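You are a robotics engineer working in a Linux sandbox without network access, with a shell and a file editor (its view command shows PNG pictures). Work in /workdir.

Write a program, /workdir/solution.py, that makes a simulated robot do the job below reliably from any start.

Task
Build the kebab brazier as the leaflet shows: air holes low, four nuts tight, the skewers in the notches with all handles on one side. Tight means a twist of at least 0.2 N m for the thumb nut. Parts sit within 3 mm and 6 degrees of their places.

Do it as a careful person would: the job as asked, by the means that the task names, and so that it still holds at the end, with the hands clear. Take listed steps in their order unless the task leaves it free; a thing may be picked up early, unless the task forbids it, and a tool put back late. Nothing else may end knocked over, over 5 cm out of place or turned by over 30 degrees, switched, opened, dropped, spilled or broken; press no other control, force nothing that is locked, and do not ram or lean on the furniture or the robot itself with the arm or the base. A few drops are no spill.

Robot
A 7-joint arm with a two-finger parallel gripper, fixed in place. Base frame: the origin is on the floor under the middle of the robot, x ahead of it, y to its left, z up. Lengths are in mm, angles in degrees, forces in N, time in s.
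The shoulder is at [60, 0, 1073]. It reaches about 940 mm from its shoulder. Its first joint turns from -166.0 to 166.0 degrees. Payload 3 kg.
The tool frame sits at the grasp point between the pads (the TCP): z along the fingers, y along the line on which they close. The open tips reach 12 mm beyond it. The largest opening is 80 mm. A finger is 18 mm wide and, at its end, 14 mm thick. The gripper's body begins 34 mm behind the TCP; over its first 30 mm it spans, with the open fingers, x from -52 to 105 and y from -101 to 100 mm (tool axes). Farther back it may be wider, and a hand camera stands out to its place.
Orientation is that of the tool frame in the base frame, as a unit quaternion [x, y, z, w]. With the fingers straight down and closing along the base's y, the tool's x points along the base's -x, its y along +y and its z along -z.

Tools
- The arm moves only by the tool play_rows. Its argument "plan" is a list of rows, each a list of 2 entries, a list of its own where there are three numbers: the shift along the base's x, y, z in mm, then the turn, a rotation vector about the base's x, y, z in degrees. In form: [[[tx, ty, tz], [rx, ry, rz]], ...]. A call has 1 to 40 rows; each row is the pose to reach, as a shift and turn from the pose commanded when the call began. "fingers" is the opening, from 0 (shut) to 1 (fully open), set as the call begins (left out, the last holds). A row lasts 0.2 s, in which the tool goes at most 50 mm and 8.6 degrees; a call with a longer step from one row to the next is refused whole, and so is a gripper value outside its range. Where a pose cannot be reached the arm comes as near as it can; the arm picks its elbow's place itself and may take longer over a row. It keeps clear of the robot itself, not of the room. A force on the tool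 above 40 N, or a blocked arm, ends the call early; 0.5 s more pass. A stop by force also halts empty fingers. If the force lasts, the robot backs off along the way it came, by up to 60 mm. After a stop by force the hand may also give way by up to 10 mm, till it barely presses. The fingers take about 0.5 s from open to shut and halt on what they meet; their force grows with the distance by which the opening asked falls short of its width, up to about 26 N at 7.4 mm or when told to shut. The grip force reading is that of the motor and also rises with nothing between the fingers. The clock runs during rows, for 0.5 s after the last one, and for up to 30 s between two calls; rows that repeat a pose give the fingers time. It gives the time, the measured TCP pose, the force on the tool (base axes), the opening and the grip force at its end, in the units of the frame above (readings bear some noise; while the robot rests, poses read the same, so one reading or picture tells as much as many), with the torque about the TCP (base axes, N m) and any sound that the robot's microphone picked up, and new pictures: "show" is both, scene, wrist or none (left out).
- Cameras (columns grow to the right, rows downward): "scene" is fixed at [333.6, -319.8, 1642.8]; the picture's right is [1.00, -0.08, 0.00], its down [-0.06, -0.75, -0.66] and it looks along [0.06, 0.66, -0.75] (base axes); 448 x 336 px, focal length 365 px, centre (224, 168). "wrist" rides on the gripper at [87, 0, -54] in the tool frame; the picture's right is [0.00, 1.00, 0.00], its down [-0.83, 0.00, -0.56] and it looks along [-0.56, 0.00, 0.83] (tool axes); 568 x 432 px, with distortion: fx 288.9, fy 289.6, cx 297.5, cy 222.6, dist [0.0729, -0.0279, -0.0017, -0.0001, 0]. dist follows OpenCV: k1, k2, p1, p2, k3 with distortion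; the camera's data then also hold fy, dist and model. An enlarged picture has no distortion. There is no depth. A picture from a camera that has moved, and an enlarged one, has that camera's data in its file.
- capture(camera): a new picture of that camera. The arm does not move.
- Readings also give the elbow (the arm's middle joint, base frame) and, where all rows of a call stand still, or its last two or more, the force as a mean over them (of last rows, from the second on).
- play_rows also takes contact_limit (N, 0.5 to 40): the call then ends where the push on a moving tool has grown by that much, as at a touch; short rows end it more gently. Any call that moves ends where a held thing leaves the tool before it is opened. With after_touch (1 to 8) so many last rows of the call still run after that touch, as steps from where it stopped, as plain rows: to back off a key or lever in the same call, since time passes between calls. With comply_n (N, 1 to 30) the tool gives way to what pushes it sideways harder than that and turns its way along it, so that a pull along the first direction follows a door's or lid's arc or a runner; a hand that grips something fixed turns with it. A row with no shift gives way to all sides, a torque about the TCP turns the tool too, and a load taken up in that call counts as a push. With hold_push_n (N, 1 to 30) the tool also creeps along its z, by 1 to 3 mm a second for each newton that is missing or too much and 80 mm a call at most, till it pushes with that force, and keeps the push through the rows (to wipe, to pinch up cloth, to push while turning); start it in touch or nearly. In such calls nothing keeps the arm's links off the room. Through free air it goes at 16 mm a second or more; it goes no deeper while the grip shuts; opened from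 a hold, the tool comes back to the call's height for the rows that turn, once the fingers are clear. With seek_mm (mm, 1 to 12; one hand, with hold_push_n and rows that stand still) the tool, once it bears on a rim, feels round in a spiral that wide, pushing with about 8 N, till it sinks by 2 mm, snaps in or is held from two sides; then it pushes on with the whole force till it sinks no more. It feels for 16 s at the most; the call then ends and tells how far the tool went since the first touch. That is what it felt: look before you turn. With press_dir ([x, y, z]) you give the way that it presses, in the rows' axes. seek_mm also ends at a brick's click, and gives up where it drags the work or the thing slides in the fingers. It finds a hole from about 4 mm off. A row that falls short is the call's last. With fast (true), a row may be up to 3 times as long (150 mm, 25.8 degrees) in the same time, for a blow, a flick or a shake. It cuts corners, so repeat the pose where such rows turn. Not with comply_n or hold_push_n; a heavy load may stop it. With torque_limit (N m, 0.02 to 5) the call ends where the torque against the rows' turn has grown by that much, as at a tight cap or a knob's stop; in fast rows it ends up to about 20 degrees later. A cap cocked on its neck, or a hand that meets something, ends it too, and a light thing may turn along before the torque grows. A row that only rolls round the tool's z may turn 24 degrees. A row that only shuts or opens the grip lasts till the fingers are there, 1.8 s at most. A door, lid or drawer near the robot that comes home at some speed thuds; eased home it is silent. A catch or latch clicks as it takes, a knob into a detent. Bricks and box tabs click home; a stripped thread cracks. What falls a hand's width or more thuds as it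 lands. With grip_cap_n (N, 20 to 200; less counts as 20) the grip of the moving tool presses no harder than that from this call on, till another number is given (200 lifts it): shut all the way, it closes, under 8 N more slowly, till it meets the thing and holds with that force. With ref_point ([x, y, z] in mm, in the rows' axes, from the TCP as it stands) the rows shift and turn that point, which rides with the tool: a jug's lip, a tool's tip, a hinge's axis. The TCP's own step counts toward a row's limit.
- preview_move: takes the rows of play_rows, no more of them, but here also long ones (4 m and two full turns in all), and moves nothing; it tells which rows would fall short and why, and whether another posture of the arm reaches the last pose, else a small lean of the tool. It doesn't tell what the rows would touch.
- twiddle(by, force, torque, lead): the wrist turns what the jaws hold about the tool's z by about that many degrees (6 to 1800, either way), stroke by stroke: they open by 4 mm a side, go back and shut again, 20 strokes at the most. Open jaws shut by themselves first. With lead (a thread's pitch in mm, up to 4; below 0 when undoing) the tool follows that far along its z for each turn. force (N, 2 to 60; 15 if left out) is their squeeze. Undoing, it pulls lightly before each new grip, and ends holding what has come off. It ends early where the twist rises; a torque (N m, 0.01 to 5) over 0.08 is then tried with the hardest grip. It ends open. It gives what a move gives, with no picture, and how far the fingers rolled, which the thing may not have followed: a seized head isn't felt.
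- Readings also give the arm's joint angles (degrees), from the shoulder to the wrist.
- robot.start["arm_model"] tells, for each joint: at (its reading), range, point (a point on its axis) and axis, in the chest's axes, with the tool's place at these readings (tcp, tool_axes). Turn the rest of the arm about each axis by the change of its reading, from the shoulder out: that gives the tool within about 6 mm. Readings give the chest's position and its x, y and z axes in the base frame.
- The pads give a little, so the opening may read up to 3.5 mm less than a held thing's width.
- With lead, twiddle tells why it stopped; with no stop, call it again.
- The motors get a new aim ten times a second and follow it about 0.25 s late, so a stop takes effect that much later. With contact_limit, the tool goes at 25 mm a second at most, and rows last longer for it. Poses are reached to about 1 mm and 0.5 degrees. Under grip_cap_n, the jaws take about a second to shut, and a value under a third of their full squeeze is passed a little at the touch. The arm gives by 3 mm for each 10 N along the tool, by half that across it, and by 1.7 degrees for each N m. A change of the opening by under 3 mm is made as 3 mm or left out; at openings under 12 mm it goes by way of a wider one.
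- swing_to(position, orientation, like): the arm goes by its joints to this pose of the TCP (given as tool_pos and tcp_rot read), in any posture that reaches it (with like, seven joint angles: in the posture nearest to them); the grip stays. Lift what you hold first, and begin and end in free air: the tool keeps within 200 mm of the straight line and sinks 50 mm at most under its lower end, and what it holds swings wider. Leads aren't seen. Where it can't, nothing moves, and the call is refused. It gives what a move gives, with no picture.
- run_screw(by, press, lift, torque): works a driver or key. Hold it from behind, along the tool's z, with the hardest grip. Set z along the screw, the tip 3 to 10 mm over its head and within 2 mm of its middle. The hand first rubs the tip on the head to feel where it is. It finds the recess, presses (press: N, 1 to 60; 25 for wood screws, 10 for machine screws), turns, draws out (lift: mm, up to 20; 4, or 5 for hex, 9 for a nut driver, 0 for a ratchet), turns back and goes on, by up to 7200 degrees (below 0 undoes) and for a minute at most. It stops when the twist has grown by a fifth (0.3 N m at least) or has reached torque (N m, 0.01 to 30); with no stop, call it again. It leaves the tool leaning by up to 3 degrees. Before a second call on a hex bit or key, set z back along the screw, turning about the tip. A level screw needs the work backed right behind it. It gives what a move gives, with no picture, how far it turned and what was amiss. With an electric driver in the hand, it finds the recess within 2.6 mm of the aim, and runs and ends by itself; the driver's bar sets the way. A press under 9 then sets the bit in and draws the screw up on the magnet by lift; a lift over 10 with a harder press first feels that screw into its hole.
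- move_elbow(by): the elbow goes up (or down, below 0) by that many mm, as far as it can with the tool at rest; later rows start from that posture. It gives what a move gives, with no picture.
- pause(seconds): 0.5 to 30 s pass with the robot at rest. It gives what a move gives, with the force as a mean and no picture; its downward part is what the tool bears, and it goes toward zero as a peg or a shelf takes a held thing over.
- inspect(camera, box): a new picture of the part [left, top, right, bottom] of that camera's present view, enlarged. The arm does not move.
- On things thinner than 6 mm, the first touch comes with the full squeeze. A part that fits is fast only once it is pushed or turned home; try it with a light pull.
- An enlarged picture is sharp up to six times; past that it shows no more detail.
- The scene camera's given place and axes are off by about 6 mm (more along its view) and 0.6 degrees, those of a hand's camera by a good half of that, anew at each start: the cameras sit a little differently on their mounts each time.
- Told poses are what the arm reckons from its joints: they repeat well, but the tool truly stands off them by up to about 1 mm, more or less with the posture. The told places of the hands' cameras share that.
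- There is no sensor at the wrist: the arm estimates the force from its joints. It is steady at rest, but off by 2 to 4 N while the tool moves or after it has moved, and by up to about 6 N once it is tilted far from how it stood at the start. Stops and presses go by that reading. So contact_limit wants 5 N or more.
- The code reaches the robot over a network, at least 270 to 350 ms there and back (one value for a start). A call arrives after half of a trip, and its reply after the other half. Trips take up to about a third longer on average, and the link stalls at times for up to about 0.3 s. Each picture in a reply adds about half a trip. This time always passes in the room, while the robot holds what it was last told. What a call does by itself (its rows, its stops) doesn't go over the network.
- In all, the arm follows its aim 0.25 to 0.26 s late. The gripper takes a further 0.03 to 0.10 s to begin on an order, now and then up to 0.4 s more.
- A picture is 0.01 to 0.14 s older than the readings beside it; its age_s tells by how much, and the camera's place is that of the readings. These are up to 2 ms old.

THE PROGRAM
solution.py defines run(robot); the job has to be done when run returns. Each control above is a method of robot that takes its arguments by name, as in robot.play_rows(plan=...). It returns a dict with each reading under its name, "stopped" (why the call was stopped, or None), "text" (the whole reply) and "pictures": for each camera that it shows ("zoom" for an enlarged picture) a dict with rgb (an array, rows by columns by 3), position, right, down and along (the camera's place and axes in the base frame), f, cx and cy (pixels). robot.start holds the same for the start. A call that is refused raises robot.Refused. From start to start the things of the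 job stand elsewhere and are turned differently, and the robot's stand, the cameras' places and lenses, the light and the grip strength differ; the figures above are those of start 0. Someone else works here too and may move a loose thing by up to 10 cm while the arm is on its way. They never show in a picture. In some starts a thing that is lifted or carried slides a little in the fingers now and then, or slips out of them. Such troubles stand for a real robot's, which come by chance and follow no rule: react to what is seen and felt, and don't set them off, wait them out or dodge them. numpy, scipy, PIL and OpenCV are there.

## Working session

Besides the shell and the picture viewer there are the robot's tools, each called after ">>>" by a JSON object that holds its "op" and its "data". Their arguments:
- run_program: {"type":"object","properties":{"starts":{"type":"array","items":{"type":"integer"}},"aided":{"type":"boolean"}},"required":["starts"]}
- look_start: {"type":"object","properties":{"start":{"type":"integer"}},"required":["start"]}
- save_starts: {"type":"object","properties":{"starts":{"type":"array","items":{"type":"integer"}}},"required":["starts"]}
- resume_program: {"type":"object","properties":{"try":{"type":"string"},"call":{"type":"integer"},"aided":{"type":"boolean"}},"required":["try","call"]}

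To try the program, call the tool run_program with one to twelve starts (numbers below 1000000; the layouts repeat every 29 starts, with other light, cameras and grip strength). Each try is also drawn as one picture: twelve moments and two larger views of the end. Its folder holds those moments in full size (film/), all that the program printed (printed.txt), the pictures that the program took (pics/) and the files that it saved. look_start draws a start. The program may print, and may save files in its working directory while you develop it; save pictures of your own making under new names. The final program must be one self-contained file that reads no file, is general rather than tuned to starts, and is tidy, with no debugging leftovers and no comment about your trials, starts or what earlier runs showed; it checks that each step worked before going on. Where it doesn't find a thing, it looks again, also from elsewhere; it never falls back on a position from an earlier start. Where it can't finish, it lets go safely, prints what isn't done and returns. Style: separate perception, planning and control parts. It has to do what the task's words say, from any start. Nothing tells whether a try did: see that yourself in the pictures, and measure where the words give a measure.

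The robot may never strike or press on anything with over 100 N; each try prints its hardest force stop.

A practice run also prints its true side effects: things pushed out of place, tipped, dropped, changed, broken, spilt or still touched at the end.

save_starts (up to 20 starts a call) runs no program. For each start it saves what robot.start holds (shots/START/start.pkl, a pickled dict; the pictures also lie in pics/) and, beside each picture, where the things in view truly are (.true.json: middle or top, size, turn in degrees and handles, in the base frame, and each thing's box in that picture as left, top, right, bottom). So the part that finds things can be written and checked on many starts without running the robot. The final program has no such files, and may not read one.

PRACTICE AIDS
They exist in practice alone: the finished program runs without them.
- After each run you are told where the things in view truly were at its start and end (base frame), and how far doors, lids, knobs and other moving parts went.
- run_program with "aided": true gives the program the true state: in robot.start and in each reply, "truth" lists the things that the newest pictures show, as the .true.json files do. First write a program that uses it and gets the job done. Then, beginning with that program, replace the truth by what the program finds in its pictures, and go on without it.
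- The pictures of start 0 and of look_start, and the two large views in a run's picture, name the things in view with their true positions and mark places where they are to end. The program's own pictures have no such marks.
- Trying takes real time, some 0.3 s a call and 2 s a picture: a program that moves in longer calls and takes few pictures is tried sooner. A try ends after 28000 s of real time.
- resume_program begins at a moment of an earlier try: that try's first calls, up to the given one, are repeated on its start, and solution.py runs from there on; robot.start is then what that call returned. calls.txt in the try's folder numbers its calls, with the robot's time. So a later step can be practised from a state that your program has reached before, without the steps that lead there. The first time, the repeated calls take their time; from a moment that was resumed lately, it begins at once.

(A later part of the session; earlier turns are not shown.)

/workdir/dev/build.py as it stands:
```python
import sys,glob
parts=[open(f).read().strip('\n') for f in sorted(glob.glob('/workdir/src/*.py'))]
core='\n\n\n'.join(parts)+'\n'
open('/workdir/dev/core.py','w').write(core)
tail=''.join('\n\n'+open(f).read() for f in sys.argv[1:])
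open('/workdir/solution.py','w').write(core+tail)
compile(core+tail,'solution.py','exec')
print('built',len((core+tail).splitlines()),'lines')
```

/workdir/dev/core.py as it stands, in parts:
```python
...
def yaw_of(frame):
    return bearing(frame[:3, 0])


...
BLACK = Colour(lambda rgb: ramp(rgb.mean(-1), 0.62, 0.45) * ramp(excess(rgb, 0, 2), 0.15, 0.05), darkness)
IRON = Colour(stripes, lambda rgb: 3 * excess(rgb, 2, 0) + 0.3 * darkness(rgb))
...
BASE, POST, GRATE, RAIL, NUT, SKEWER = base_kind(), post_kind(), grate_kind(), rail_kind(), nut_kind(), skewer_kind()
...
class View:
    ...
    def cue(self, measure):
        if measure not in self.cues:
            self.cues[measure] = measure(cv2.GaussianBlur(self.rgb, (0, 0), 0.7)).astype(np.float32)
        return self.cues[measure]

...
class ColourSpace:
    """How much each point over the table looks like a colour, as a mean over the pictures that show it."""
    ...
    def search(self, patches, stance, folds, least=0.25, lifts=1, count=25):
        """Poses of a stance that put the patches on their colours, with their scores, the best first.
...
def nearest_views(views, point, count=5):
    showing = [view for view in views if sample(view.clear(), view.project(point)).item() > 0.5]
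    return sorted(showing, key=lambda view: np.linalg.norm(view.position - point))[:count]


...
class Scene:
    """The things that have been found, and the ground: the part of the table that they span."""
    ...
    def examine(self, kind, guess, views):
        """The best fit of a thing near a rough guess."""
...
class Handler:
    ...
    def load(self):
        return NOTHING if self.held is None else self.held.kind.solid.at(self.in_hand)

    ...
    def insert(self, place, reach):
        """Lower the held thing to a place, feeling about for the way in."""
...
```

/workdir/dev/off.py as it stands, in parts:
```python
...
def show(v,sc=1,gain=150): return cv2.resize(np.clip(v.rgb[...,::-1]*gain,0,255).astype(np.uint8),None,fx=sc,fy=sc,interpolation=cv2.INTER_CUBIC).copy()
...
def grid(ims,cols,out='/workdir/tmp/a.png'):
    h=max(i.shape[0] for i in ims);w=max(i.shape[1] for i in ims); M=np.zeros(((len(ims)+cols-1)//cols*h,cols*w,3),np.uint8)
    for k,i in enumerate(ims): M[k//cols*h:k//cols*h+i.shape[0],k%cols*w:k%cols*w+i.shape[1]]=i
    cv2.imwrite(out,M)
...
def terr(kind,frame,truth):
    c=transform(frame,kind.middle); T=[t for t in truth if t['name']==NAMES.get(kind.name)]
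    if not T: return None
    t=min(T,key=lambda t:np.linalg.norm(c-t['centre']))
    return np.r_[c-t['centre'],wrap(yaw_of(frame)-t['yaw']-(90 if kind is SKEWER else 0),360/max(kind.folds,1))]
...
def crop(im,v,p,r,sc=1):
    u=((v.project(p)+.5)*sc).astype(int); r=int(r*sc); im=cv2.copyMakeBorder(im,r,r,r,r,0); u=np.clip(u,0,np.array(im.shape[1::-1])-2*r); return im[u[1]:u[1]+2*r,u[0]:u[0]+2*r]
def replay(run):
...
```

```bash
cd /workdir; echo ----; cat dev/tail_log.py; echo ----; cat dev/tail_notight.py; echo ---; cat dev/tail_drops.py; echo ---; cat dev/tail_resume.py; echo ---; cat dev/sum.py; echo ---; cat dev/rec.py; echo; cat dev/off.py; cat dev/par.sh
```

```text
----
import pickle, time, traceback, sys
LOG=open('out.txt','w'); REC=dict(shots=[],events=[]); G={}
np.set_printoptions(suppress=True,precision=1,linewidth=220)
def P(*a): print('%4.0f'%G.get('clock',0),*a,file=LOG,flush=True)
NAMES={'post':'corner post','rail':'notched rail','grate':'coal grate','skewer':'short skewer','long plate':'long plate','short plate':'short plate','nut':'thumb nut'}
def terr(kind,frame):
    T=[t for t in G.get('truth') or [] if t['name']==NAMES.get(kind.name)]
    if not T: return ''
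    c=transform(frame,kind.middle); t=min(T,key=lambda t:np.linalg.norm(c-t['centre']))
    return 'ERR %s yaw %.1f tilt %.0f/%s'%(c-t['centre'],wrap(yaw_of(frame)-t['yaw']-(90 if kind is SKEWER else 0),360/kind.folds),tilt_of(frame),t.get('tilt'))
def six(a,b):
    d=inverse(a)@b; return np.r_[d[:3,3],rotation_between(np.eye(4),d)]
class Spy:
    def __init__(s,r): s.r=r; s.start=r.start; s.Refused=r.Refused; s.n=0
    def __getattr__(s,name):
        f=getattr(s.r,name)
        def call(**k):
            s.n+=1; rep=f(**k); G['clock']=rep.get('clock',G.get('clock',0)); G['n']=s.n; G['rep']=rep
            if name in('capture','inspect'): G['truth']=rep.get('truth')
            if name=='twiddle': P('  twiddle',k,'rolled',rep.get('fingers rolled'),'z %.1f'%(rep['tool_pos'][2]-740),rep['stopped'])
            elif rep.get('stopped') and 'contact_limit' not in k: P('  STOP',name,rep['stopped'],np.array(rep['tool_pos']))
            if 'thud' in rep['text'] or 'crack' in rep['text']: P('  SOUND',[l for l in rep['text'].split('\n') if 'thud' in l or 'crack' in l])
            return rep
        return call
def wrapm(cls,name,before=None,after=None):
    f=getattr(cls,name) if isinstance(cls,type) else globals()[name]
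    def g(*a,**k):
        if before: before(*a,**k)
        r=f(*a,**k)
        if after: after(r,*a,**k)
        return r
    if isinstance(cls,type): setattr(cls,name,g)
    else: globals()[name]=g
def snap(sc): return [(t.kind.name,t.pose.copy(),t.carrier and t.carrier.kind.name) for t in sc.things]
def ev(what,thing,fit,sc=None,**k): REC['events'].append(dict(what=what,shot=len(REC['shots'])-1,kind=thing.kind.name,guess=thing.pose.copy(),fit=tuple(fit),scene=sc and snap(sc),**k))
def gd(g): return '(x%d z%d y%d r%d p%d)'%(g.tool[0,3],g.tool[2,3],round(yaw_of(g.tool)),round(np.degrees(np.arcsin(g.tool[2,1]))),round(np.degrees(np.arcsin(g.tool[2,0]))))
def on_shot(r,eye,*a):
    G['eye']=eye; REC['shots'].append(dict(n=G['n'],pic={k:v for k,v in r.picture.items() if k!='rgb'},tool=r.tool,opening=r.opening,truth=G.get('truth')))
def on_plan(h,p):
    pickle.dump(dict(things=snap(h.scene),ground=h.scene.ground,table=h.scene.table,corr=h.eye.correction,bal=h.eye.balance,mount=h.eye.mount),open('state%d.pkl'%G['n'],'wb'))
    Bi=inverse(h.scene.base.pose)
    P('PLAN #%d'%G['n'],p.thing.kind.name,transform(Bi,p.thing.pose[:3,3]).round(),'->',p.carrier and p.carrier.kind.name,transform(Bi,p.place.frame[:3,3]).round(),gd(p.grip),'cost %.0f'%p.cost,'open',p.pick.opening,p.place.opening)
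wrapm(Eye,'shoot',after=on_shot)
wrapm(Handler,'carry_out',before=on_plan)
wrapm(None,'track_standing',after=lambda r,sc,t,v,s,held=None:(ev('standing',t,r,sc,held=held and (held.frames,held.halves)),P('  see #%d'%G['n'],t.kind.name,'%d/%d'%r[1:],six(t.pose,r.pose)[[0,1,2,5]],terr(t.kind,r.pose))))
wrapm(None,'track_base',after=lambda r,sc,v,held:(ev('base',sc.base,r,sc,held=(held.frames,held.halves)),P('  base #%d'%G['n'],'%d/%d'%r[1:],six(sc.base.pose,r.pose)[[0,1,5]])))
wrapm(None,'track_held',after=lambda r,sc,t,v,tool,*a:(ev('held',t,r),P('  held #%d'%G['n'],'%d/%d'%r[1:],six(tool,r.pose@inverse(t.pose)@tool),terr(t.kind,r.pose))))
wrapm(Handler,'inspect',before=lambda h,t:P('  inspect',terr(t.kind,t.pose)))
wrapm(Handler,'lower',after=lambda r,h,tool,push:P('  lower',push,'gap %.1f'%r,'F',np.array(G['rep']['wrist_force']),'o',h.arm.opening,(h.arm.stopped or '')[:30]))
wrapm(Arm,'feel',after=lambda r,a,w:P('  feel',G['rep'].get('the tool went since the first touch'),(a.stopped or '')[17:70]))
wrapm(Handler,'grasp',after=lambda r,h,p:P('  grasped',h.arm.opening))
wrapm(Builder,'recover',before=lambda b,s:P('SETBACK #%d'%G['n'],s,s.place),after=lambda r,b,s:P('  missing',[k.name for k in b.scene.missing()],'\n'.join('     T %s %s yaw %s tilt %s'%(t['name'],np.array(t['centre']),t['yaw'],t.get('tilt')) for t in G.get('truth') or [] if s.place is not None and np.linalg.norm(np.array(t['centre'])[:2]-s.place[:2])<200 and ((t.get('tilt') or 0)>4 or NAMES.get(str(s)[4:].split(' slipped')[0])==t['name']))))
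def final_report(sc,T):
    Bi=inverse(sc.base.pose); out=[]
    for kind in STEPS:
        for t in T or []:
            if t['name']==NAMES[kind.name]:
                c=transform(Bi,t['centre']); e=min((c-transform(s,kind.middle) for s in SEATS[kind]),key=np.linalg.norm); out.append('%s %.1f t%s'%(kind.name[:5],np.linalg.norm(e),t.get('tilt')))
    P('FINAL',out)
plain_run=run
def run(robot):
    t0=time.process_time()
    try: plain_run(Spy(robot))
    except Exception: P(traceback.format_exc()); raise
    finally:
        P('END cpu %.0f'%(time.process_time()-t0))
        if 'eye' in G: REC.update(corr=G['eye'].correction,bal=G['eye'].balance)
        REC['start']={k:v for k,v in robot.start.items()}; pickle.dump(REC,open('rec.pkl','wb'))
----
def _tighten(self,nut,twin): nut.pose=shift(z=NUT_TRAVEL)@nut.pose
Handler.tighten=_tighten
---
def build(self):
    rng=np.random.default_rng(int(abs(self.scene.base.pose[0,3])*10)); h=self.handler; REC['drops']=[]
    for kind in (LONG_PLATE,SHORT_PLATE,POST,RAIL,SHORT_PLATE,LONG_PLATE,NUT,POST,NUT,SKEWER,GRATE,POST,RAIL,NUT,SKEWER):
        try:
            plan=self.planner.next_plan(kind)
            if plan is None: continue
            h.grasp(plan); h.lift(plan.thing); share=rng.uniform(0,.8)
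            goal=self.planner.aloft(plan.place.tool,h.load); j=self.arm.kinematics.solve(goal)
            tool=self.arm.kinematics.forward(self.arm.joints+(j-self.arm.joints)*share)@turn(rng.normal()*5,rng.normal()*8)
            h.travel(self.planner.aloft(tool,h.load)); place=h.held.centre; h.held=None
            side=transform(turn(z=rng.uniform(0,360)),(12,0,0))
            self.arm.play([pose(side*k)@self.arm.aim for k in (1,2,3)],opening=80)
            first=len(REC['shots']); self.look_round(place)
            REC['drops'].append(dict(kind=kind.name,place=place,shots=[s['n'] for s in REC['shots'][first:]],scene=snap(self.scene),ground=self.scene.ground))
            P('DROP',kind.name,place,[(t['centre'],t['yaw'],t.get('tilt')) for t in G.get('truth') or [] if t['name']==NAMES[kind.name]])
        except Setback as s:
            P('SETBACK',s)
            if h.held is not None: h.let_go()
            h.rise()
            if plan.thing in self.scene.things: self.scene.things.remove(plan.thing)
Builder.build=build
---
import glob,os
def restore(robot,run_dir,call):
    st=pickle.load(open(f'/workdir/runs/{run_dir}/state{call}.pkl','rb')); start=pickle.load(open(f'/workdir/runs/{run_dir}/rec.pkl','rb'))['start']
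    robot.start=dict(start,**robot.start); robot.n=call
    robot.start['arm_model']=start['arm_model']; robot.start['pictures']=start['pictures']
    KINDS={k.name:k for k in (BASE,POST,GRATE,RAIL,NUT,SKEWER,LONG_PLATE,SHORT_PLATE,RACK,REST,LEAFLET)}
    def survey(self):
        th=[Thing(KINDS[k],p) for k,p,c in st['things']]; sc=Scene(th[0].pose); sc.things=th; sc.base=th[0]; sc.ground=st['ground']; sc.table=st['table']
        for t,(k,p,c) in zip(th,st['things']): t.carrier=c and [u for u in th if u.kind.name==c][0]
        for t,extra in zip(th,st.get('extra',[])): t.__dict__.update(extra)
        self.eye.correction,self.eye.balance,self.eye.mount=st['corr'],st['bal'],st['mount'] if np.size(st['mount'])==16 else pose(st['mount'],(inverse(Arm(type('R',(),dict(start=start))).pose)@View(start['pictures']['wrist']).told)[:3,:3])
        return sc
    Surveyor.survey=survey
---
import sys,glob,re
for d in sorted(glob.glob('/workdir/runs/%s_start*'%sys.argv[1])):
    if len(sys.argv)>2 and d.split('start')[-1] not in sys.argv[2:]: continue
    L=open(d+'/out.txt').read().split('\n'); print('==',d.split('/')[-1],[l for l in L if 'END' in l]); blocks=[[]]
    for l in L:
        if 'PLAN' in l: blocks.append([])
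        blocks[-1].append(l)
    for b in blocks:
        n=sum(' lower ' in l for l in b); plate='plate' in (b[0] if b else ''); ev=[]
        for l in b:
            if 'SETBACK' in l: ev.append(re.sub(r'\s+',' ',l)[:90])
            elif '  T ' in l or 'Error' in l or 'missing [\'' in l: ev.append(re.sub(r'\s+',' ',l)[:110])
            elif 'feel' in l: ev.append('feel'+l.split('feel')[1][:22])
            elif 'STOP' in l and 'held thing' not in l: ev.append(re.sub(r'\s+',' ',l)[:90])
        if ev or n>(2 if plate else 1) or (b and '-> None' in b[0]) or (b and '-> rack' in b[0]):
            print(' ',re.sub(r'\s+',' ',b[0])[:95],'| gaps',[re.search(r'gap (\S+)',l).group(1) for l in b if ' lower ' in l],*ev)
---
import sys; sys.path.insert(0,'/workdir/dev')
from off import *
from PIL import Image
KINDS={k.name:k for k in (BASE,POST,GRATE,RAIL,NUT,SKEWER,LONG_PLATE,SHORT_PLATE,RACK,REST,LEAFLET)}
NAMES['nut']='thumb nut'
class Rec:
    def __init__(s,run):
        s.dir=f'/workdir/runs/{run}'; s.d=pickle.load(open(s.dir+'/rec.pkl','rb')); s.shots={x['n']:x for x in s.d['shots']}; s.events=s.d['events']
        for e in s.events: e['n']=s.d['shots'][e['shot']]['n']
    def shot(s,n):
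        import glob
        x=s.shots[n]; F=sorted((g for g in glob.glob(s.dir+'/pics/*.png') if '/000_' not in g),key=lambda g:int(g.split('/')[-1].split('_')[0])); f=F[len(F)-len(s.shots)+list(s.shots).index(n)]
        return Shot(dict(x['pic'],rgb=np.array(Image.open(f).convert('RGB'))),x['tool'],x['opening'])
    def view(s,n):
        x=s.shot(n); return View(x.picture,s.d['corr'],s.d['bal'],finger_solid(x.opening).at(x.tool))
    def scene(s,e):
        th=[Thing(KINDS[k],p) for k,p,c in e['scene']]; sc=Scene(th[0].pose); sc.things=th; sc.base=th[0]
        for t,(k,p,c) in zip(th,e['scene']): t.carrier=c and [u for u in th if u.kind.name==c][0]
        return sc

import sys,pickle,json,time; sys.path.insert(0,'/workdir/dev')
from core import *
np.set_printoptions(suppress=True,precision=2,linewidth=220)
def load(run):
    d=pickle.load(open(f'/workdir/runs/{run}/log.pkl','rb'))
    if isinstance(d,list): return {l['name']:l for l in d},None
    return {l['name']:l for l in d['L']},d['start']
HE2=pickle.load(open('/workdir/tmp/HE2.pkl','rb'))
def show(v,sc=1,gain=150): return cv2.resize(np.clip(v.rgb[...,::-1]*gain,0,255).astype(np.uint8),None,fx=sc,fy=sc,interpolation=cv2.INTER_CUBIC).copy()
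def draw(img,v,features,frame,sc=1,col=(0,255,0),others=NOTHING):
    for f in features:
        _,px,_=outline(v,f.shape,frame,others,3/sc)
        for p in (px+.5)*sc-.5: cv2.circle(img,tuple(int(round(c*16)) for c in p),6,col,-1,cv2.LINE_AA,4)
    return img
def grid(ims,cols,out='/workdir/tmp/a.png'):
    h=max(i.shape[0] for i in ims);w=max(i.shape[1] for i in ims); M=np.zeros(((len(ims)+cols-1)//cols*h,cols*w,3),np.uint8)
    for k,i in enumerate(ims): M[k//cols*h:k//cols*h+i.shape[0],k%cols*w:k%cols*w+i.shape[1]]=i
    cv2.imwrite(out,M)
NAMES={'post':'corner post','rail':'notched rail','grate':'coal grate','skewer':'short skewer','long plate':'long plate','short plate':'short plate'}
def terr(kind,frame,truth):
    c=transform(frame,kind.middle); T=[t for t in truth if t['name']==NAMES.get(kind.name)]
    if not T: return None
    t=min(T,key=lambda t:np.linalg.norm(c-t['centre']))
    return np.r_[c-t['centre'],wrap(yaw_of(frame)-t['yaw']-(90 if kind is SKEWER else 0),360/max(kind.folds,1))]
def mkshot(l): return Shot(dict(l['pic'],position=transform(l['tool'],(87,0,-54.4))),l['tool'],l['opening'])
def survey(s):
    import os
    D,st=load(f'008_start{s}')
    names=[n for n in D if n[:2]=='sv' and 'z' not in n or n[:3]=='cal']
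    shots=[mkshot(D[n]) for n in names]
    c=work_centre(st['pictures']['scene']); c[2]=750
    bal=table_balance([x.picture for x in shots[:5]],c)
    pads=pad_view(shots,bal); first=inverse(pads.told)@pads.pose
    vs=[View(x.picture,first,bal,finger_solid(x.opening).at(x.tool)) for x in shots]
    b=level_pose(*HE2[s][2][:2],740,HE2[s][2][3])
    corr,B=calibrate(vs,pads,shots[0],b)
    return vs,corr,bal,B,st
def crop(im,v,p,r,sc=1):
    u=((v.project(p)+.5)*sc).astype(int); r=int(r*sc); im=cv2.copyMakeBorder(im,r,r,r,r,0); u=np.clip(u,0,np.array(im.shape[1::-1])-2*r); return im[u[1]:u[1]+2*r,u[0]:u[0]+2*r]
def replay(run):
    d=pickle.load(open(f'/workdir/runs/{run}/survey.pkl','rb')); shots=[Shot(*s) for s in d['shots']]; st=d['start']
    c=work_centre(st['pictures']['scene']); bal=table_balance([x.picture for x in shots[:3]],c)
    pads=pad_view(shots[:3],bal); first=inverse(pads.told)@pads.pose
    V=lambda x,bal:View(x.picture,first,bal,finger_solid(x.opening).at(x.tool))
    b=find_base([V(x,bal) for x in shots[:3]],c); shots=shots[:13]
    bal=table_balance([x.picture for x in shots],b[:3,3]); vs=[V(x,bal) for x in shots]
    corr,B=calibrate(vs,pad_view(shots,bal),shots[0],b)
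    return vs,corr,bal,max(BASE.twins(B),key=lambda t:t[:2,1]@B[:2,3]),st
#!/bin/bash
# usage: par.sh script  (runs over layouts 0..19 on two cores)
export OMP_NUM_THREADS=1 OPENBLAS_NUM_THREADS=1
python3 $1 0 1 2 3 4 5 6 7 8 9 > /workdir/tmp/o1 2>&1 & python3 $1 10 11 12 13 14 15 16 17 18 19 > /workdir/tmp/o2 2>&1; wait; cat /workdir/tmp/o1 /workdir/tmp/o2
```

```bash
cd /workdir; cat tmp/d5.py; echo ----; cat tmp/p1.py; echo ----; cat tmp/f1.py; echo ---; cat tmp/v1.py; echo; ls runs | sed 's/_start.*//' | uniq -c | tail -30; df -h /workdir | tail -1
```

```text
import sys; sys.path.insert(0,'/workdir/dev')
from off import *
import core
core.DEBUG=len(sys.argv)==2
for s in sys.argv[1:]:
    vs,corr,bal,B,st=replay(s if '_' in s else f'0{18+int(s)//10}_start{s}'); t0=time.time()
    sc=Scene(B); sc.take_stock(vs); pickle.dump((corr,bal,B,[(t.kind.name,t.pose) for t in sc.things],st),open(f'/workdir/tmp/scene{s.split("start")[-1]}.pkl','wb'))
    E={}
    for t in sc.things:
        e=terr(t.kind,t.pose,st['truth'])
        if e is not None: E.setdefault(t.kind.name[:6],[]).append('%.1f/%.1f'%(np.linalg.norm(e[:3]),e[3]))
    print(s,'z %.1f'%B[2,3],'corr',(corr[:3,3]-HE2[int(s)][0][:3]) if s.isdigit() and int(s) in HE2 else '',[k.name for k in sc.missing()],'; '.join(k+' '+' '.join(v) for k,v in E.items()))
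    if core.DEBUG:
        ims=[]
        for v in [vs[i] for i in(1,3,6,7,8,9)]:
            im=show(v)
            for t in sc.things: draw(im,v,t.kind.features,t.pose,others=sc.solid(t))
            ims.append(im)
        grid(ims,3)
----
import sys; sys.path.insert(0,'/workdir/dev')
from off import *
KINDS={k.name:k for k in list(STOCK)+[LONG_PLATE,SHORT_PLATE]}
def mkscene(s):
    c,b,B,T,st=pickle.load(open(f'/workdir/tmp/scene{s}.pkl','rb'))
    sc=Scene(B); rack=None
    for n,p in T[1:]:
        sc.things.append(Thing(KINDS[n],p,rack if 'plate' in n else None))
        if n=='rack': rack=sc.things[-1]
    feet=np.vstack([t.skin for t in sc.things]); sc.ground=cv2.convexHull(np.float32(feet[feet[:,2]<sc.table+12,:2]))[:,0]
    return sc,st
def gd(g): 
    r=Rotation.from_matrix(g.tool[:3,:3]).as_euler('ZXY',degrees=True)
    return '(x%d y%d r%d p%d)'%(g.tool[0,3],round(yaw_of(g.tool)),round(np.degrees(np.arcsin(g.tool[2,1]))),round(np.degrees(np.arcsin(g.tool[2,0]))))
def simulate(sc,k):
    pl=Planner(k,sc); out=[]; bad=[]
    for i,kind in enumerate(STEPS):
        o=[]
        for it in range(30):
            if not pl.scene.loose(kind): break
            p=pl.next_move(kind); tag=''
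            if p and p.carrier is None: tag='PARK '+p.thing.kind.name
            if p and p.carrier is not None and p.carrier.kind is RACK:
                pl.scene.move(p.carrier,p.place.frame@inverse(p.pick.frame)@p.carrier.pose); o.append('TOW %.0f c%.0f%s'%(distance(p.pick.frame,p.place.frame),p.cost,gd(p.grip))); continue
            if p is None:
                o.append('NONE %s'%[transform(inverse(sc.base.pose),t.pose[:3,3]).round().tolist()+[int(k.radius(t.centre))] for t in pl.scene.loose(kind)]); bad+=pl.scene.loose(kind)
                pl=pl.supposing(pl.scene.loose(kind),[Thing(kind,x,sc.base) for x in pl.free_seats(kind)]); break
            pl=pl.after(p)
            if tag or p.cost>15: o.append(tag+'%.0f'%p.cost+gd(p.grip))
        if o: out.append(kind.name[:5]+': '+', '.join(o))
    return out,bad
if __name__=='__main__':
  for s in sys.argv[1:]:
    sc,st=mkscene(s); t0=time.time(); out,bad=simulate(sc,Kinematics(st))
    print(s,'%.0fs'%(time.time()-t0),' | '.join(out),flush=True)
----
import sys; sys.path.insert(0,'/workdir/dev')
from rec import *
kinds=sys.argv[1].split(','); ims=[]; import os
for s in eval(sys.argv[2]) if len(sys.argv)>2 else (0,1,8,10,13,16):
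    R=Rec(f'028_start{s}'); cache=f'/workdir/tmp/fall{s}.pkl'; found=pickle.load(open(cache,'rb')) if os.path.exists(cache) else {}
    for i,d in enumerate(R.d['drops']):
        if d['kind'] not in kinds: continue
        kind=KINDS[d['kind']]; sc=R.scene(d); views=[R.view(n) for n in d['shots']]
        for j,(k,p) in found.items():
            if j<i:
                f=fit_pose(nearest_views(views,p[:3,3]) or views,KINDS[k].marks,p,(3,3,3,3,3,3),6,pose(KINDS[k].middle)); sc.things.append(Thing(KINDS[k],f.pose))
        t0=time.time(); space=ColourSpace(views,np.r_[d['place'][:2],sc.table],330,140,known=sc.things,quorum=2.5); fits=seek_fallen(sc,kind,space); dt=time.time()-t0
        T={tuple(t['centre']):t for n in d['shots'] for t in R.shots[n]['truth'] if t['name']==NAMES[kind.name]}
        v=views[0]; im=show(v,1.5); c=np.r_[d['place'][:2],750]; found.pop(i,None)
        if fits:
            f=fits[0]; c=transform(f.pose,kind.middle); t=min(T.values(),key=lambda t:np.linalg.norm(c-t['centre']),default=None)
            print(s,i,kind.name,'%.1fs'%dt,['%d/%d'%x[1:] for x in fits[:3]],'tilt %.0f'%tilt_of(f.pose),t and ((c-t['centre']).round(1),t['tilt']))
            draw(im,v,kind.marks,f.pose,1.5)
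            if f.support>.45: found[i]=(kind.name,f.pose)
        else: print(s,i,kind.name,'none')
        im=crop(im,v,c,105 if kind.size.max()>90 else 52,1.5); cv2.putText(im,f'{s}:{i}',(5,20),0,.7,(0,255,255),2); ims.append(im)
    pickle.dump(found,open(cache,'wb'))
grid(ims,6 if ims[0].shape[0]>200 else 10)
---
import sys; sys.path.insert(0,'/workdir/dev')
from rec import *
ims=[]
args=sys.argv[1:]; r=int(args[0]); sc=float(args[1]); cols=int(args[2]); pt=eval(args[3])
for a in args[4:]:
    run,ns=a.split(':'); R=Rec(run)
    for n in map(int,ns.split(',')):
        v=R.view(n); sc=float(args[1]) if abs(v.focal[0]-289)<5 else 1; im=show(v,sc)
        for e in R.events:
            if e['n']==n and r>=0:
                for f in KINDS[e['kind']].features: draw(im,v,[f],e['fit'][0],sc)
        if pt and abs(v.focal[0]-289)<5: im=crop(im,v,transform(R.shots[n]['tool'],pt),abs(r),sc)
        cv2.putText(im,run[-2:]+' %d'%n,(5,20),0,.7,(0,255,255),2); ims.append(im)
grid(ims,cols)

      1 002
      1 003
      1 004
      1 005
      1 006
      1 007
      8 008
      1 009
      1 010
      1 011
      1 012
      1 013
      1 014
      1 015
      1 016
      8 017
     10 018
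     10 019
      4 020
      1 021
      1 022
      6 023
      1 024
      8 025
      1 026
      8 027
      6 028
/dev/vda        252G  4.5G   77G   6% /
```

View /workdir/start0/pics/000_scene.png

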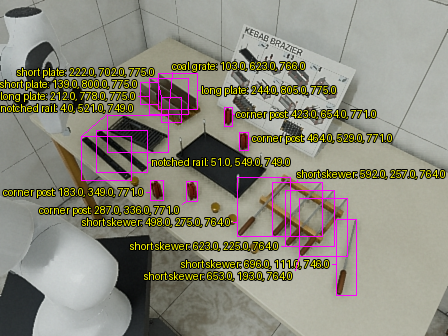

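```bash
cd /workdir; python3 dev/build.py; time dev/par.sh tmp/d5.py | cut -c1-330
```

```text
built 2017 lines
0 z 739.6 corr [0.48 0.78 0.49] [] grate 2.7/0.2; rail 1.1/-0.4 0.6/-0.4; long p 0.6/0.4 0.7/0.4; short  1.0/0.4 1.0/0.4; post 0.6/0.1 1.2/0.5 0.9/0.4 1.3/-0.7; skewer 1.8/0.6 1.9/0.6 1.8/0.5 1.8/-0.5 2.3/0.2
1 z 740.6 corr [-0.71 -0.8  -0.71] [] grate 2.2/-0.3; rail 1.4/0.0 0.8/0.3; long p 0.8/0.5 0.8/0.5; short  0.7/0.5 0.7/0.5; post 0.8/-0.4 1.0/0.7 1.1/2.1 0.9/-0.5; skewer 1.5/0.3 1.5/0.3 2.2/0.2 1.9/0.3 1.3/-0.1
2 z 740.4 corr [ 0.63 -0.27 -0.31] [] grate 0.6/-0.1; rail 0.8/0.3 0.6/-0.0; long p 1.2/-0.4 0.4/-0.4; short  0.5/-0.4 0.5/-0.4; post 1.1/0.3 1.3/-0.3 0.8/-0.4 1.6/0.0; skewer 0.9/0.7 2.4/0.1 1.6/0.1 2.0/0.4 1.9/0.0
3 z 740.3 corr  [] grate 0.4/0.5; rail 1.0/-0.4 0.9/-0.3; long p 0.7/0.3 1.0/0.3; short  0.8/0.3 0.9/0.3; post 0.9/-0.3 1.1/-0.3 1.1/-0.0 0.8/1.1; skewer 1.5/-0.1 0.8/-0.2 1.3/-0.2 1.5/-0.2 1.7/0.0
4 z 740.2 corr  [] grate 2.4/-0.5; rail 1.1/0.1 0.9/-0.1; long p 1.3/-0.1 0.4/-0.1; short  0.8/-0.1 0.5/-0.1; post 0.6/-0.1 0.6/1.0 1.6/0.9 0.8/-0.8; skewer 1.3/-0.3 0.5/0.0 1.0/-0.3 1.0/-0.4 1.6/0.2
5 z 739.6 corr [ 0.16 -0.68 -0.88] [] grate 2.7/-0.5; rail 0.9/0.3 1.0/-0.4; long p 0.4/0.1 0.6/0.1; short  0.4/0.1 0.5/0.1; post 0.8/0.2 0.8/-0.5 0.5/0.1 0.6/0.3; skewer 0.7/-0.2 3.0/-1.2 0.7/-0.0 1.0/-0.2 1.1/-0.2
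6 z 740.7 corr  [] grate 2.2/0.2; rail 1.4/-0.0 1.7/0.0; long p 1.0/-0.4 1.5/-0.4; short  1.0/-0.4 1.0/-0.4; post 1.1/0.5 0.8/-0.2 1.1/-0.7 0.9/0.5; skewer 1.5/0.2 1.6/0.2 1.3/0.4 1.8/0.4 1.4/0.2
7 z 740.3 corr [ 0.16 -0.85 -0.56] [] grate 1.0/0.2; rail 1.0/-0.1 0.8/-0.4; long p 0.8/0.4 0.8/0.4; short  0.8/0.4 1.2/0.4; post 0.6/-0.2 0.8/-0.4 0.6/0.0 1.0/0.1; skewer 0.9/-0.1 0.9/0.4 0.9/0.6 0.7/-0.4 0.3/0.3
8 z 740.5 corr  [] grate 3.0/0.2; rail 1.2/0.4 2.0/-0.3; long p 3.0/-0.4 2.5/-0.4; short  2.4/-0.4 2.3/-0.4; post 1.4/-0.9 1.4/0.7 1.1/-0.1 1.7/-0.1; skewer 1.3/-0.4 1.6/-0.4 1.0/0.2 1.5/-0.3 1.4/0.3
9 z 740.0 corr  [] grate 1.6/0.5; rail 0.8/-0.2 0.3/0.3; long p 1.4/-0.0 1.9/-0.0; short  1.6/-0.0 1.4/-0.0; post 0.8/0.9 0.8/-0.3 0.2/0.6 0.8/0.2; skewer 0.7/-0.1 0.8/-0.0 0.9/-0.2 0.8/0.0 2.3/-0.4
10 z 740.0 corr [-0.19 -0.99 -0.51] [] grate 3.2/-0.1; rail 2.0/-0.2 1.9/0.3; long p 2.3/-0.2 2.6/-0.2; short  2.0/-0.2 2.1/-0.2; post 1.1/0.2 1.2/-0.4 1.5/-0.4 0.9/0.2; skewer 1.4/0.0 1.3/0.2 1.4/-0.3 1.2/-0.1 1.6/0.2
11 z 739.8 corr  [] grate 1.6/-0.0; rail 0.6/-0.4 0.3/-0.4; long p 0.5/0.4 1.0/0.4; short  1.3/0.4 0.6/0.4; post 0.9/-0.6 0.7/1.2 1.0/-0.0 0.9/-0.8; skewer 0.8/-0.0 0.7/-0.0 0.5/0.0 1.4/0.7 1.0/0.3
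12 z 740.4 corr  [] grate 0.8/-0.4; rail 0.7/-0.5 0.5/-0.0; long p 1.1/-0.3 0.9/-0.3; short  1.0/-0.3 1.5/-0.3; post 0.7/0.3 1.0/-0.1 1.1/-0.7 0.9/-0.6; skewer 1.0/-0.2 0.9/0.4 1.2/-0.2 1.1/-0.1 1.7/-0.1
13 z 739.7 corr  [] grate 1.8/0.4; rail 0.6/-0.4 1.0/-0.7; long p 1.4/-0.2 0.9/-0.2; short  1.6/-0.2 1.6/-0.2; post 0.6/-0.9 0.5/-0.1 1.1/0.5 1.3/-0.5; skewer 1.2/0.2 1.3/0.3 0.8/0.2 1.5/0.2 1.0/-0.3
14 z 739.8 corr [-0.06 -0.76 -0.13] [] grate 2.3/0.4; rail 0.7/0.1 0.9/-0.1; long p 0.6/0.4 0.9/0.4; short  0.5/0.4 0.8/0.4; post 0.3/-0.9 0.7/-0.0 0.4/-0.8 0.9/1.4; skewer 1.8/0.1 0.5/-0.4 1.2/0.2 1.3/0.3 1.3/0.1
15 z 739.5 corr [-0.48 -0.52 -0.44] [] grate 1.4/-0.4; rail 0.8/-0.5 0.8/-0.0; long p 1.2/-0.3 1.2/-0.3; short  0.9/-0.3 1.4/-0.3; post 1.1/0.3 0.8/0.3 0.7/0.6 0.6/-0.2; skewer 3.2/1.2 0.8/0.4 0.5/0.4 1.1/0.5 0.7/0.4
16 z 740.1 corr  [] grate 1.6/-0.4; rail 0.8/-0.0 0.7/-0.1; long p 1.1/0.4 0.8/0.4; short  0.8/0.4 0.4/0.4; post 0.5/-0.0 0.9/-0.7 0.7/-0.3 0.7/0.7; skewer 0.8/-0.3 1.3/-0.2 0.9/-0.2 2.7/1.1 1.2/-0.3
17 z 740.5 corr  [] grate 2.6/0.4; rail 1.6/0.4 1.5/-0.4; long p 1.2/-0.2 0.9/-0.2; short  1.2/-0.2 1.5/-0.2; post 1.4/-0.6 1.9/0.3 2.0/0.4 1.4/-0.7; skewer 1.7/-0.4 1.3/-0.3 1.3/-0.3 1.5/-0.3 1.4/-0.2
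18 z 740.2 corr  ['grate'] rail 0.6/-0.2 0.6/-0.3; long p 1.6/-0.3 1.1/-0.3; short  1.6/-0.3 1.6/-0.3; post 0.3/0.1 1.1/-0.7 0.6/-1.1 1.2/-0.3; skewer 1.1/0.1 0.7/0.1 0.7/-0.0 0.7/0.0 0.8/-0.0
19 z 740.6 corr  [] grate 1.0/0.5; rail 0.9/0.2 1.0/-0.1; long p 0.7/0.1 1.2/0.1; short  0.8/0.1 1.1/0.1; post 0.6/-0.2 0.8/-0.0 0.8/-0.7 1.3/-0.1; skewer 1.1/-0.8 1.2/-0.0 1.5/0.1 1.4/0.1 1.3/0.4
real	2m29.931s
user	4m44.978s
sys	0m1.399s
```

```bash
cd /workdir; cat > tmp/g1.py <<'E'
import sys; sys.path.insert(0,'/workdir/dev')
from off import *
s=sys.argv[1]
vs,corr,bal,B,st=replay(f'0{18+int(s)//10}_start{s}')
t=[t for t in st['truth'] if t['name']=='coal grate'][0]; c=np.array(t['centre'])-(0,0,20); print(t)
ims=[]
for v in nearest_views(vs,c,6):
    ims.append(crop(show(v),v,c,110))
for v in nearest_views(vs,c,6):
    ims.append(crop(cv2.cvtColor((v.cue(IRON.likeness)*255).astype(np.uint8),cv2.COLOR_GRAY2BGR),v,c,110))
for v in nearest_views(vs,c,6):
    ims.append(crop(cv2.cvtColor((v.cue(BLACK.likeness)*255).astype(np.uint8),cv2.COLOR_GRAY2BGR),v,c,110))
grid(ims,6)
sc=Scene(B); sp=ColourSpace(vs,B[:3,3],750)
for sc_,g in sp.search(GRATE.patches,np.eye(4),2)[:5]:
    f=sc.examine(GRATE,g,vs); print(sc_,g[:3,3],yaw_of(g),f[1:],terr(GRATE,f.pose,st['truth']))
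E
python3 tmp/g1.py 18
```

```text
{'name': 'coal grate', 'centre': [275.0, 648.0, 766.0], 'size': [200.0, 84.0, 51.0], 'yaw': -44.0, 'tilt': 0, 'foot_top_z': [740.0, 791.0]}
0.49281045751633995 [253.52 625.03 740.19] 134.8723325811239 (84, 370) [ -9.92 -47.37  -0.31  -1.29]
0.49071895424836603 [909.14 517.09 740.19] 29.32007230024433 (9, 128) [ 646.5  -123.29   -0.31   75.  ]
0.349281045751634 [285.97 667.48 740.19] 136.82700406780685 (93, 393) [ 8.38 24.36 -0.31 -1.5 ]
0.3428758169934641 [770.58 700.49 740.19] 70.36817352058638 (15, 234) [500.93  49.5   -0.31 -67.52]
```

View /workdir/tmp/a.png

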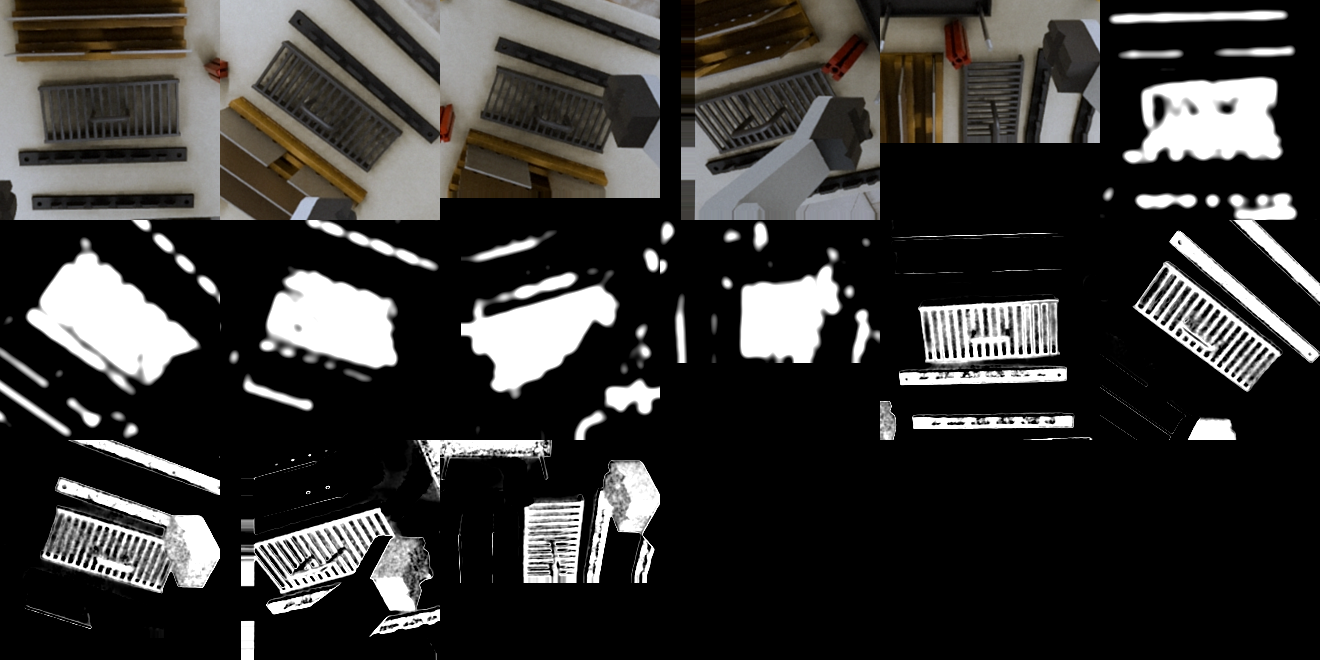

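```bash
cd /workdir; grep -h -A14 'PLAN.*nut' runs/023_start1/out.txt | cut -c1-200 | grep -v 'see\|base\|held' | head -50; grep twiddle runs/023_start8/out.txt | cut -c1-200; ls runs/023_start1; grep -i twiddle runs/023_start1/calls.txt | head -5; python3 - <<'E'
import pickle
d=pickle.load(open('/workdir/runs/023_start1/rec.pkl','rb')); m=d['start']['arm_model']; print(m['range']); print(m['point'],m['tcp'])
E
```

```text
 490   grasped 24.6
 503   lower 6 gap 7.1 F [0.3 0.8 1.4] o 24.6 stopped in row 4: the force on
 570   twiddle {'by': 1800, 'lead': 1, 'torque': 0.3} rolled 1120.0 z 115.4 None
 632   twiddle {'by': np.float64(1491.0594430498968), 'lead': 1, 'torque': 0.3} rolled 900.0 z 113.1 None
 657   twiddle {'by': 827.9999999999999, 'lead': 1, 'torque': 0.3} rolled 136.0 z 113.0 the twist at the wrist rose to the torque asked for
 673   twiddle {'by': 90, 'lead': 1, 'torque': 0.44999999999999996} rolled 90.0 z 112.7 None
 674   seated #317 31/52 [0.4 0.1 0.  0.  0.  0. ] 
 692   grasped 24.9
 706   lower 6 gap 11.3 F [-1.6 -1.7  0.1] o 24.9 stopped in row 4: the force on
 772   twiddle {'by': 1800, 'lead': 1, 'torque': 0.3} rolled 1110.0 z 116.9 None
 834   twiddle {'by': 1800, 'lead': 1, 'torque': 0.3} rolled 890.0 z 113.0 None
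 867   twiddle {'by': 827.9999999999999, 'lead': 1, 'torque': 0.3} rolled 184.0 z 112.8 the twist at the wrist rose to the torque asked for
 876   twiddle {'by': 90, 'lead': 1, 'torque': 0.44999999999999996} rolled 90.0 z 112.7 None
 878   seated #344 47/55 [ 0.2 -0.5  0.   0.   0.   0. ] 
 891   STOP play_rows stopped in row 1: the force on the tool passed its limit at 40 N (the readings are from after the stop); the commanded pose is now the measured one [371.6 474.  766.6]
 891   grasped 24.4
 903   lower 6 gap 11.7 F [-0.8 -1.7 -0.3] o 24.4 stopped in row 4: the force on
 904   lower 11 gap 7.3 F [0.2 0.  1.9] o 24.4 stopped in row 3: the force on
 971   twiddle {'by': 1800, 'lead': 1, 'torque': 0.3} rolled 1120.0 z 115.6 None
1033   twiddle {'by': np.float64(1563.0594430499132), 'lead': 1, 'torque': 0.3} rolled 900.0 z 112.7 None
1059   twiddle {'by': 827.9999999999999, 'lead': 1, 'torque': 0.3} rolled 136.0 z 113.9 the twist at the wrist rose to the torque asked for
1074   twiddle {'by': 90, 'lead': 1, 'torque': 0.44999999999999996} rolled 90.0 z 114.3 None
1076   seated #372 40/55 [ 0.9 -0.9  0.   0.   0.   0. ] 
1093   grasped 24.9
1106   lower 6 gap 7.1 F [ 1.  -0.3  1.8] o 24.9 stopped in row 4: the force on
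1173   twiddle {'by': 1800, 'lead': 1, 'torque': 0.3} rolled 1140.0 z 116.8 None
1235   twiddle {'by': 1800, 'lead': 1, 'torque': 0.3} rolled 900.0 z 113.6 None
1260   twiddle {'by': np.float64(843.059443049913), 'lead': 1, 'torque': 0.3} rolled 135.0 z 112.6 the twist at the wrist rose to the torque asked for
1276   twiddle {'by': 90, 'lead': 1, 'torque': 0.44999999999999996} rolled 90.0 z 113.6 None
1278   seated #399 39/52 [ 0.9 -1.5  0.   0.   0.   0. ] 
 634   twiddle {'by': 1800, 'lead': 1, 'torque': 0.3} rolled 1120.0 z 116.3 None
 694   twiddle {'by': 1800, 'lead': 1, 'torque': 0.3} rolled 890.0 z 114.8 None
 729   twiddle {'by': np.float64(1287.3125409379309), 'lead': 1, 'torque': 0.3} rolled 184.0 z 114.4 the twist at the wrist rose to the torque asked for
 738   twiddle {'by': 90, 'lead': 1, 'torque': 0.44999999999999996} rolled 90.0 z 114.3 None
 835   twiddle {'by': 1800, 'lead': 1, 'torque': 0.3} rolled 1130.0 z 117.4 None
 921   twiddle {'by': 1800, 'lead': 1, 'torque': 0.3} rolled 1032.0 z 116.2 the twist at the wrist rose to the torque asked for
 937   twiddle {'by': 90, 'lead': 1, 'torque': 0.44999999999999996} rolled 90.0 z 116.3 None
1038   twiddle {'by': 1800, 'lead': 1, 'torque': 0.3} rolled 1100.0 z 117.2 None
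1099   twiddle {'by': 1800, 'lead': 1, 'torque': 0.3} rolled 890.0 z 115.1 None
1133   twiddle {'by': np.float64(1395.3125409379554), 'lead': 1, 'torque': 0.3} rolled 184.0 z 115.2 the twist at the wrist rose to the torque asked for
1140   twiddle {'by': 90, 'lead': 1, 'torque': 0.44999999999999996} rolled 90.0 z 115.0 None
1269   twiddle {'by': 1800, 'lead': 1, 'torque': 0.3} rolled 1110.0 z 117.2 None
1340   twiddle {'by': 1800, 'lead': 1, 'torque': 0.3} rolled 1080.0 z 113.6 None
1360   twiddle {'by': np.float64(855.3125409379553), 'lead': 1, 'torque': 0.3} rolled 1.0 z 113.5 the twist at the wrist rose to the torque asked for
1368   twiddle {'by': 90, 'lead': 1, 'torque': 0.44999999999999996} rolled 90.0 z 113.4 None
calls.txt
film
film.png
out.txt
pics
printed.txt
rec.pkl
solution.py
state119.pkl
state141.pkl
state163.pkl
state207.pkl
state229.pkl
state249.pkl
state269.pkl
state290.pkl
state317.pkl
state344.pkl
state372.pkl
state39.pkl
state399.pkl
state419.pkl
state439.pkl
state459.pkl
state479.pkl
state59.pkl
state79.pkl
state99.pkl
310 569.5 s twiddle
312 631.7 s twiddle
314 657.3 s twiddle
315 673.1 s twiddle
337 772.2 s twiddle
[[-164.0, 164.0], [-99.0, 99.0], [-164.0, 164.0], [6.0, 174.0], [-164.0, 164.0], [-33.0, 179.0], [-209.0, 119.0]]
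[[60.0, 0.0, 0.0], [60.0, 0.0, 0.0], [-117.1, -47.6, 257.3], [-52.4, -29.7, 305.2], [314.6, 70.2, 207.3], [314.6, 70.2, 207.3], [399.7, 93.2, 100.4]] [399.9, 93.1, 0.4]
```

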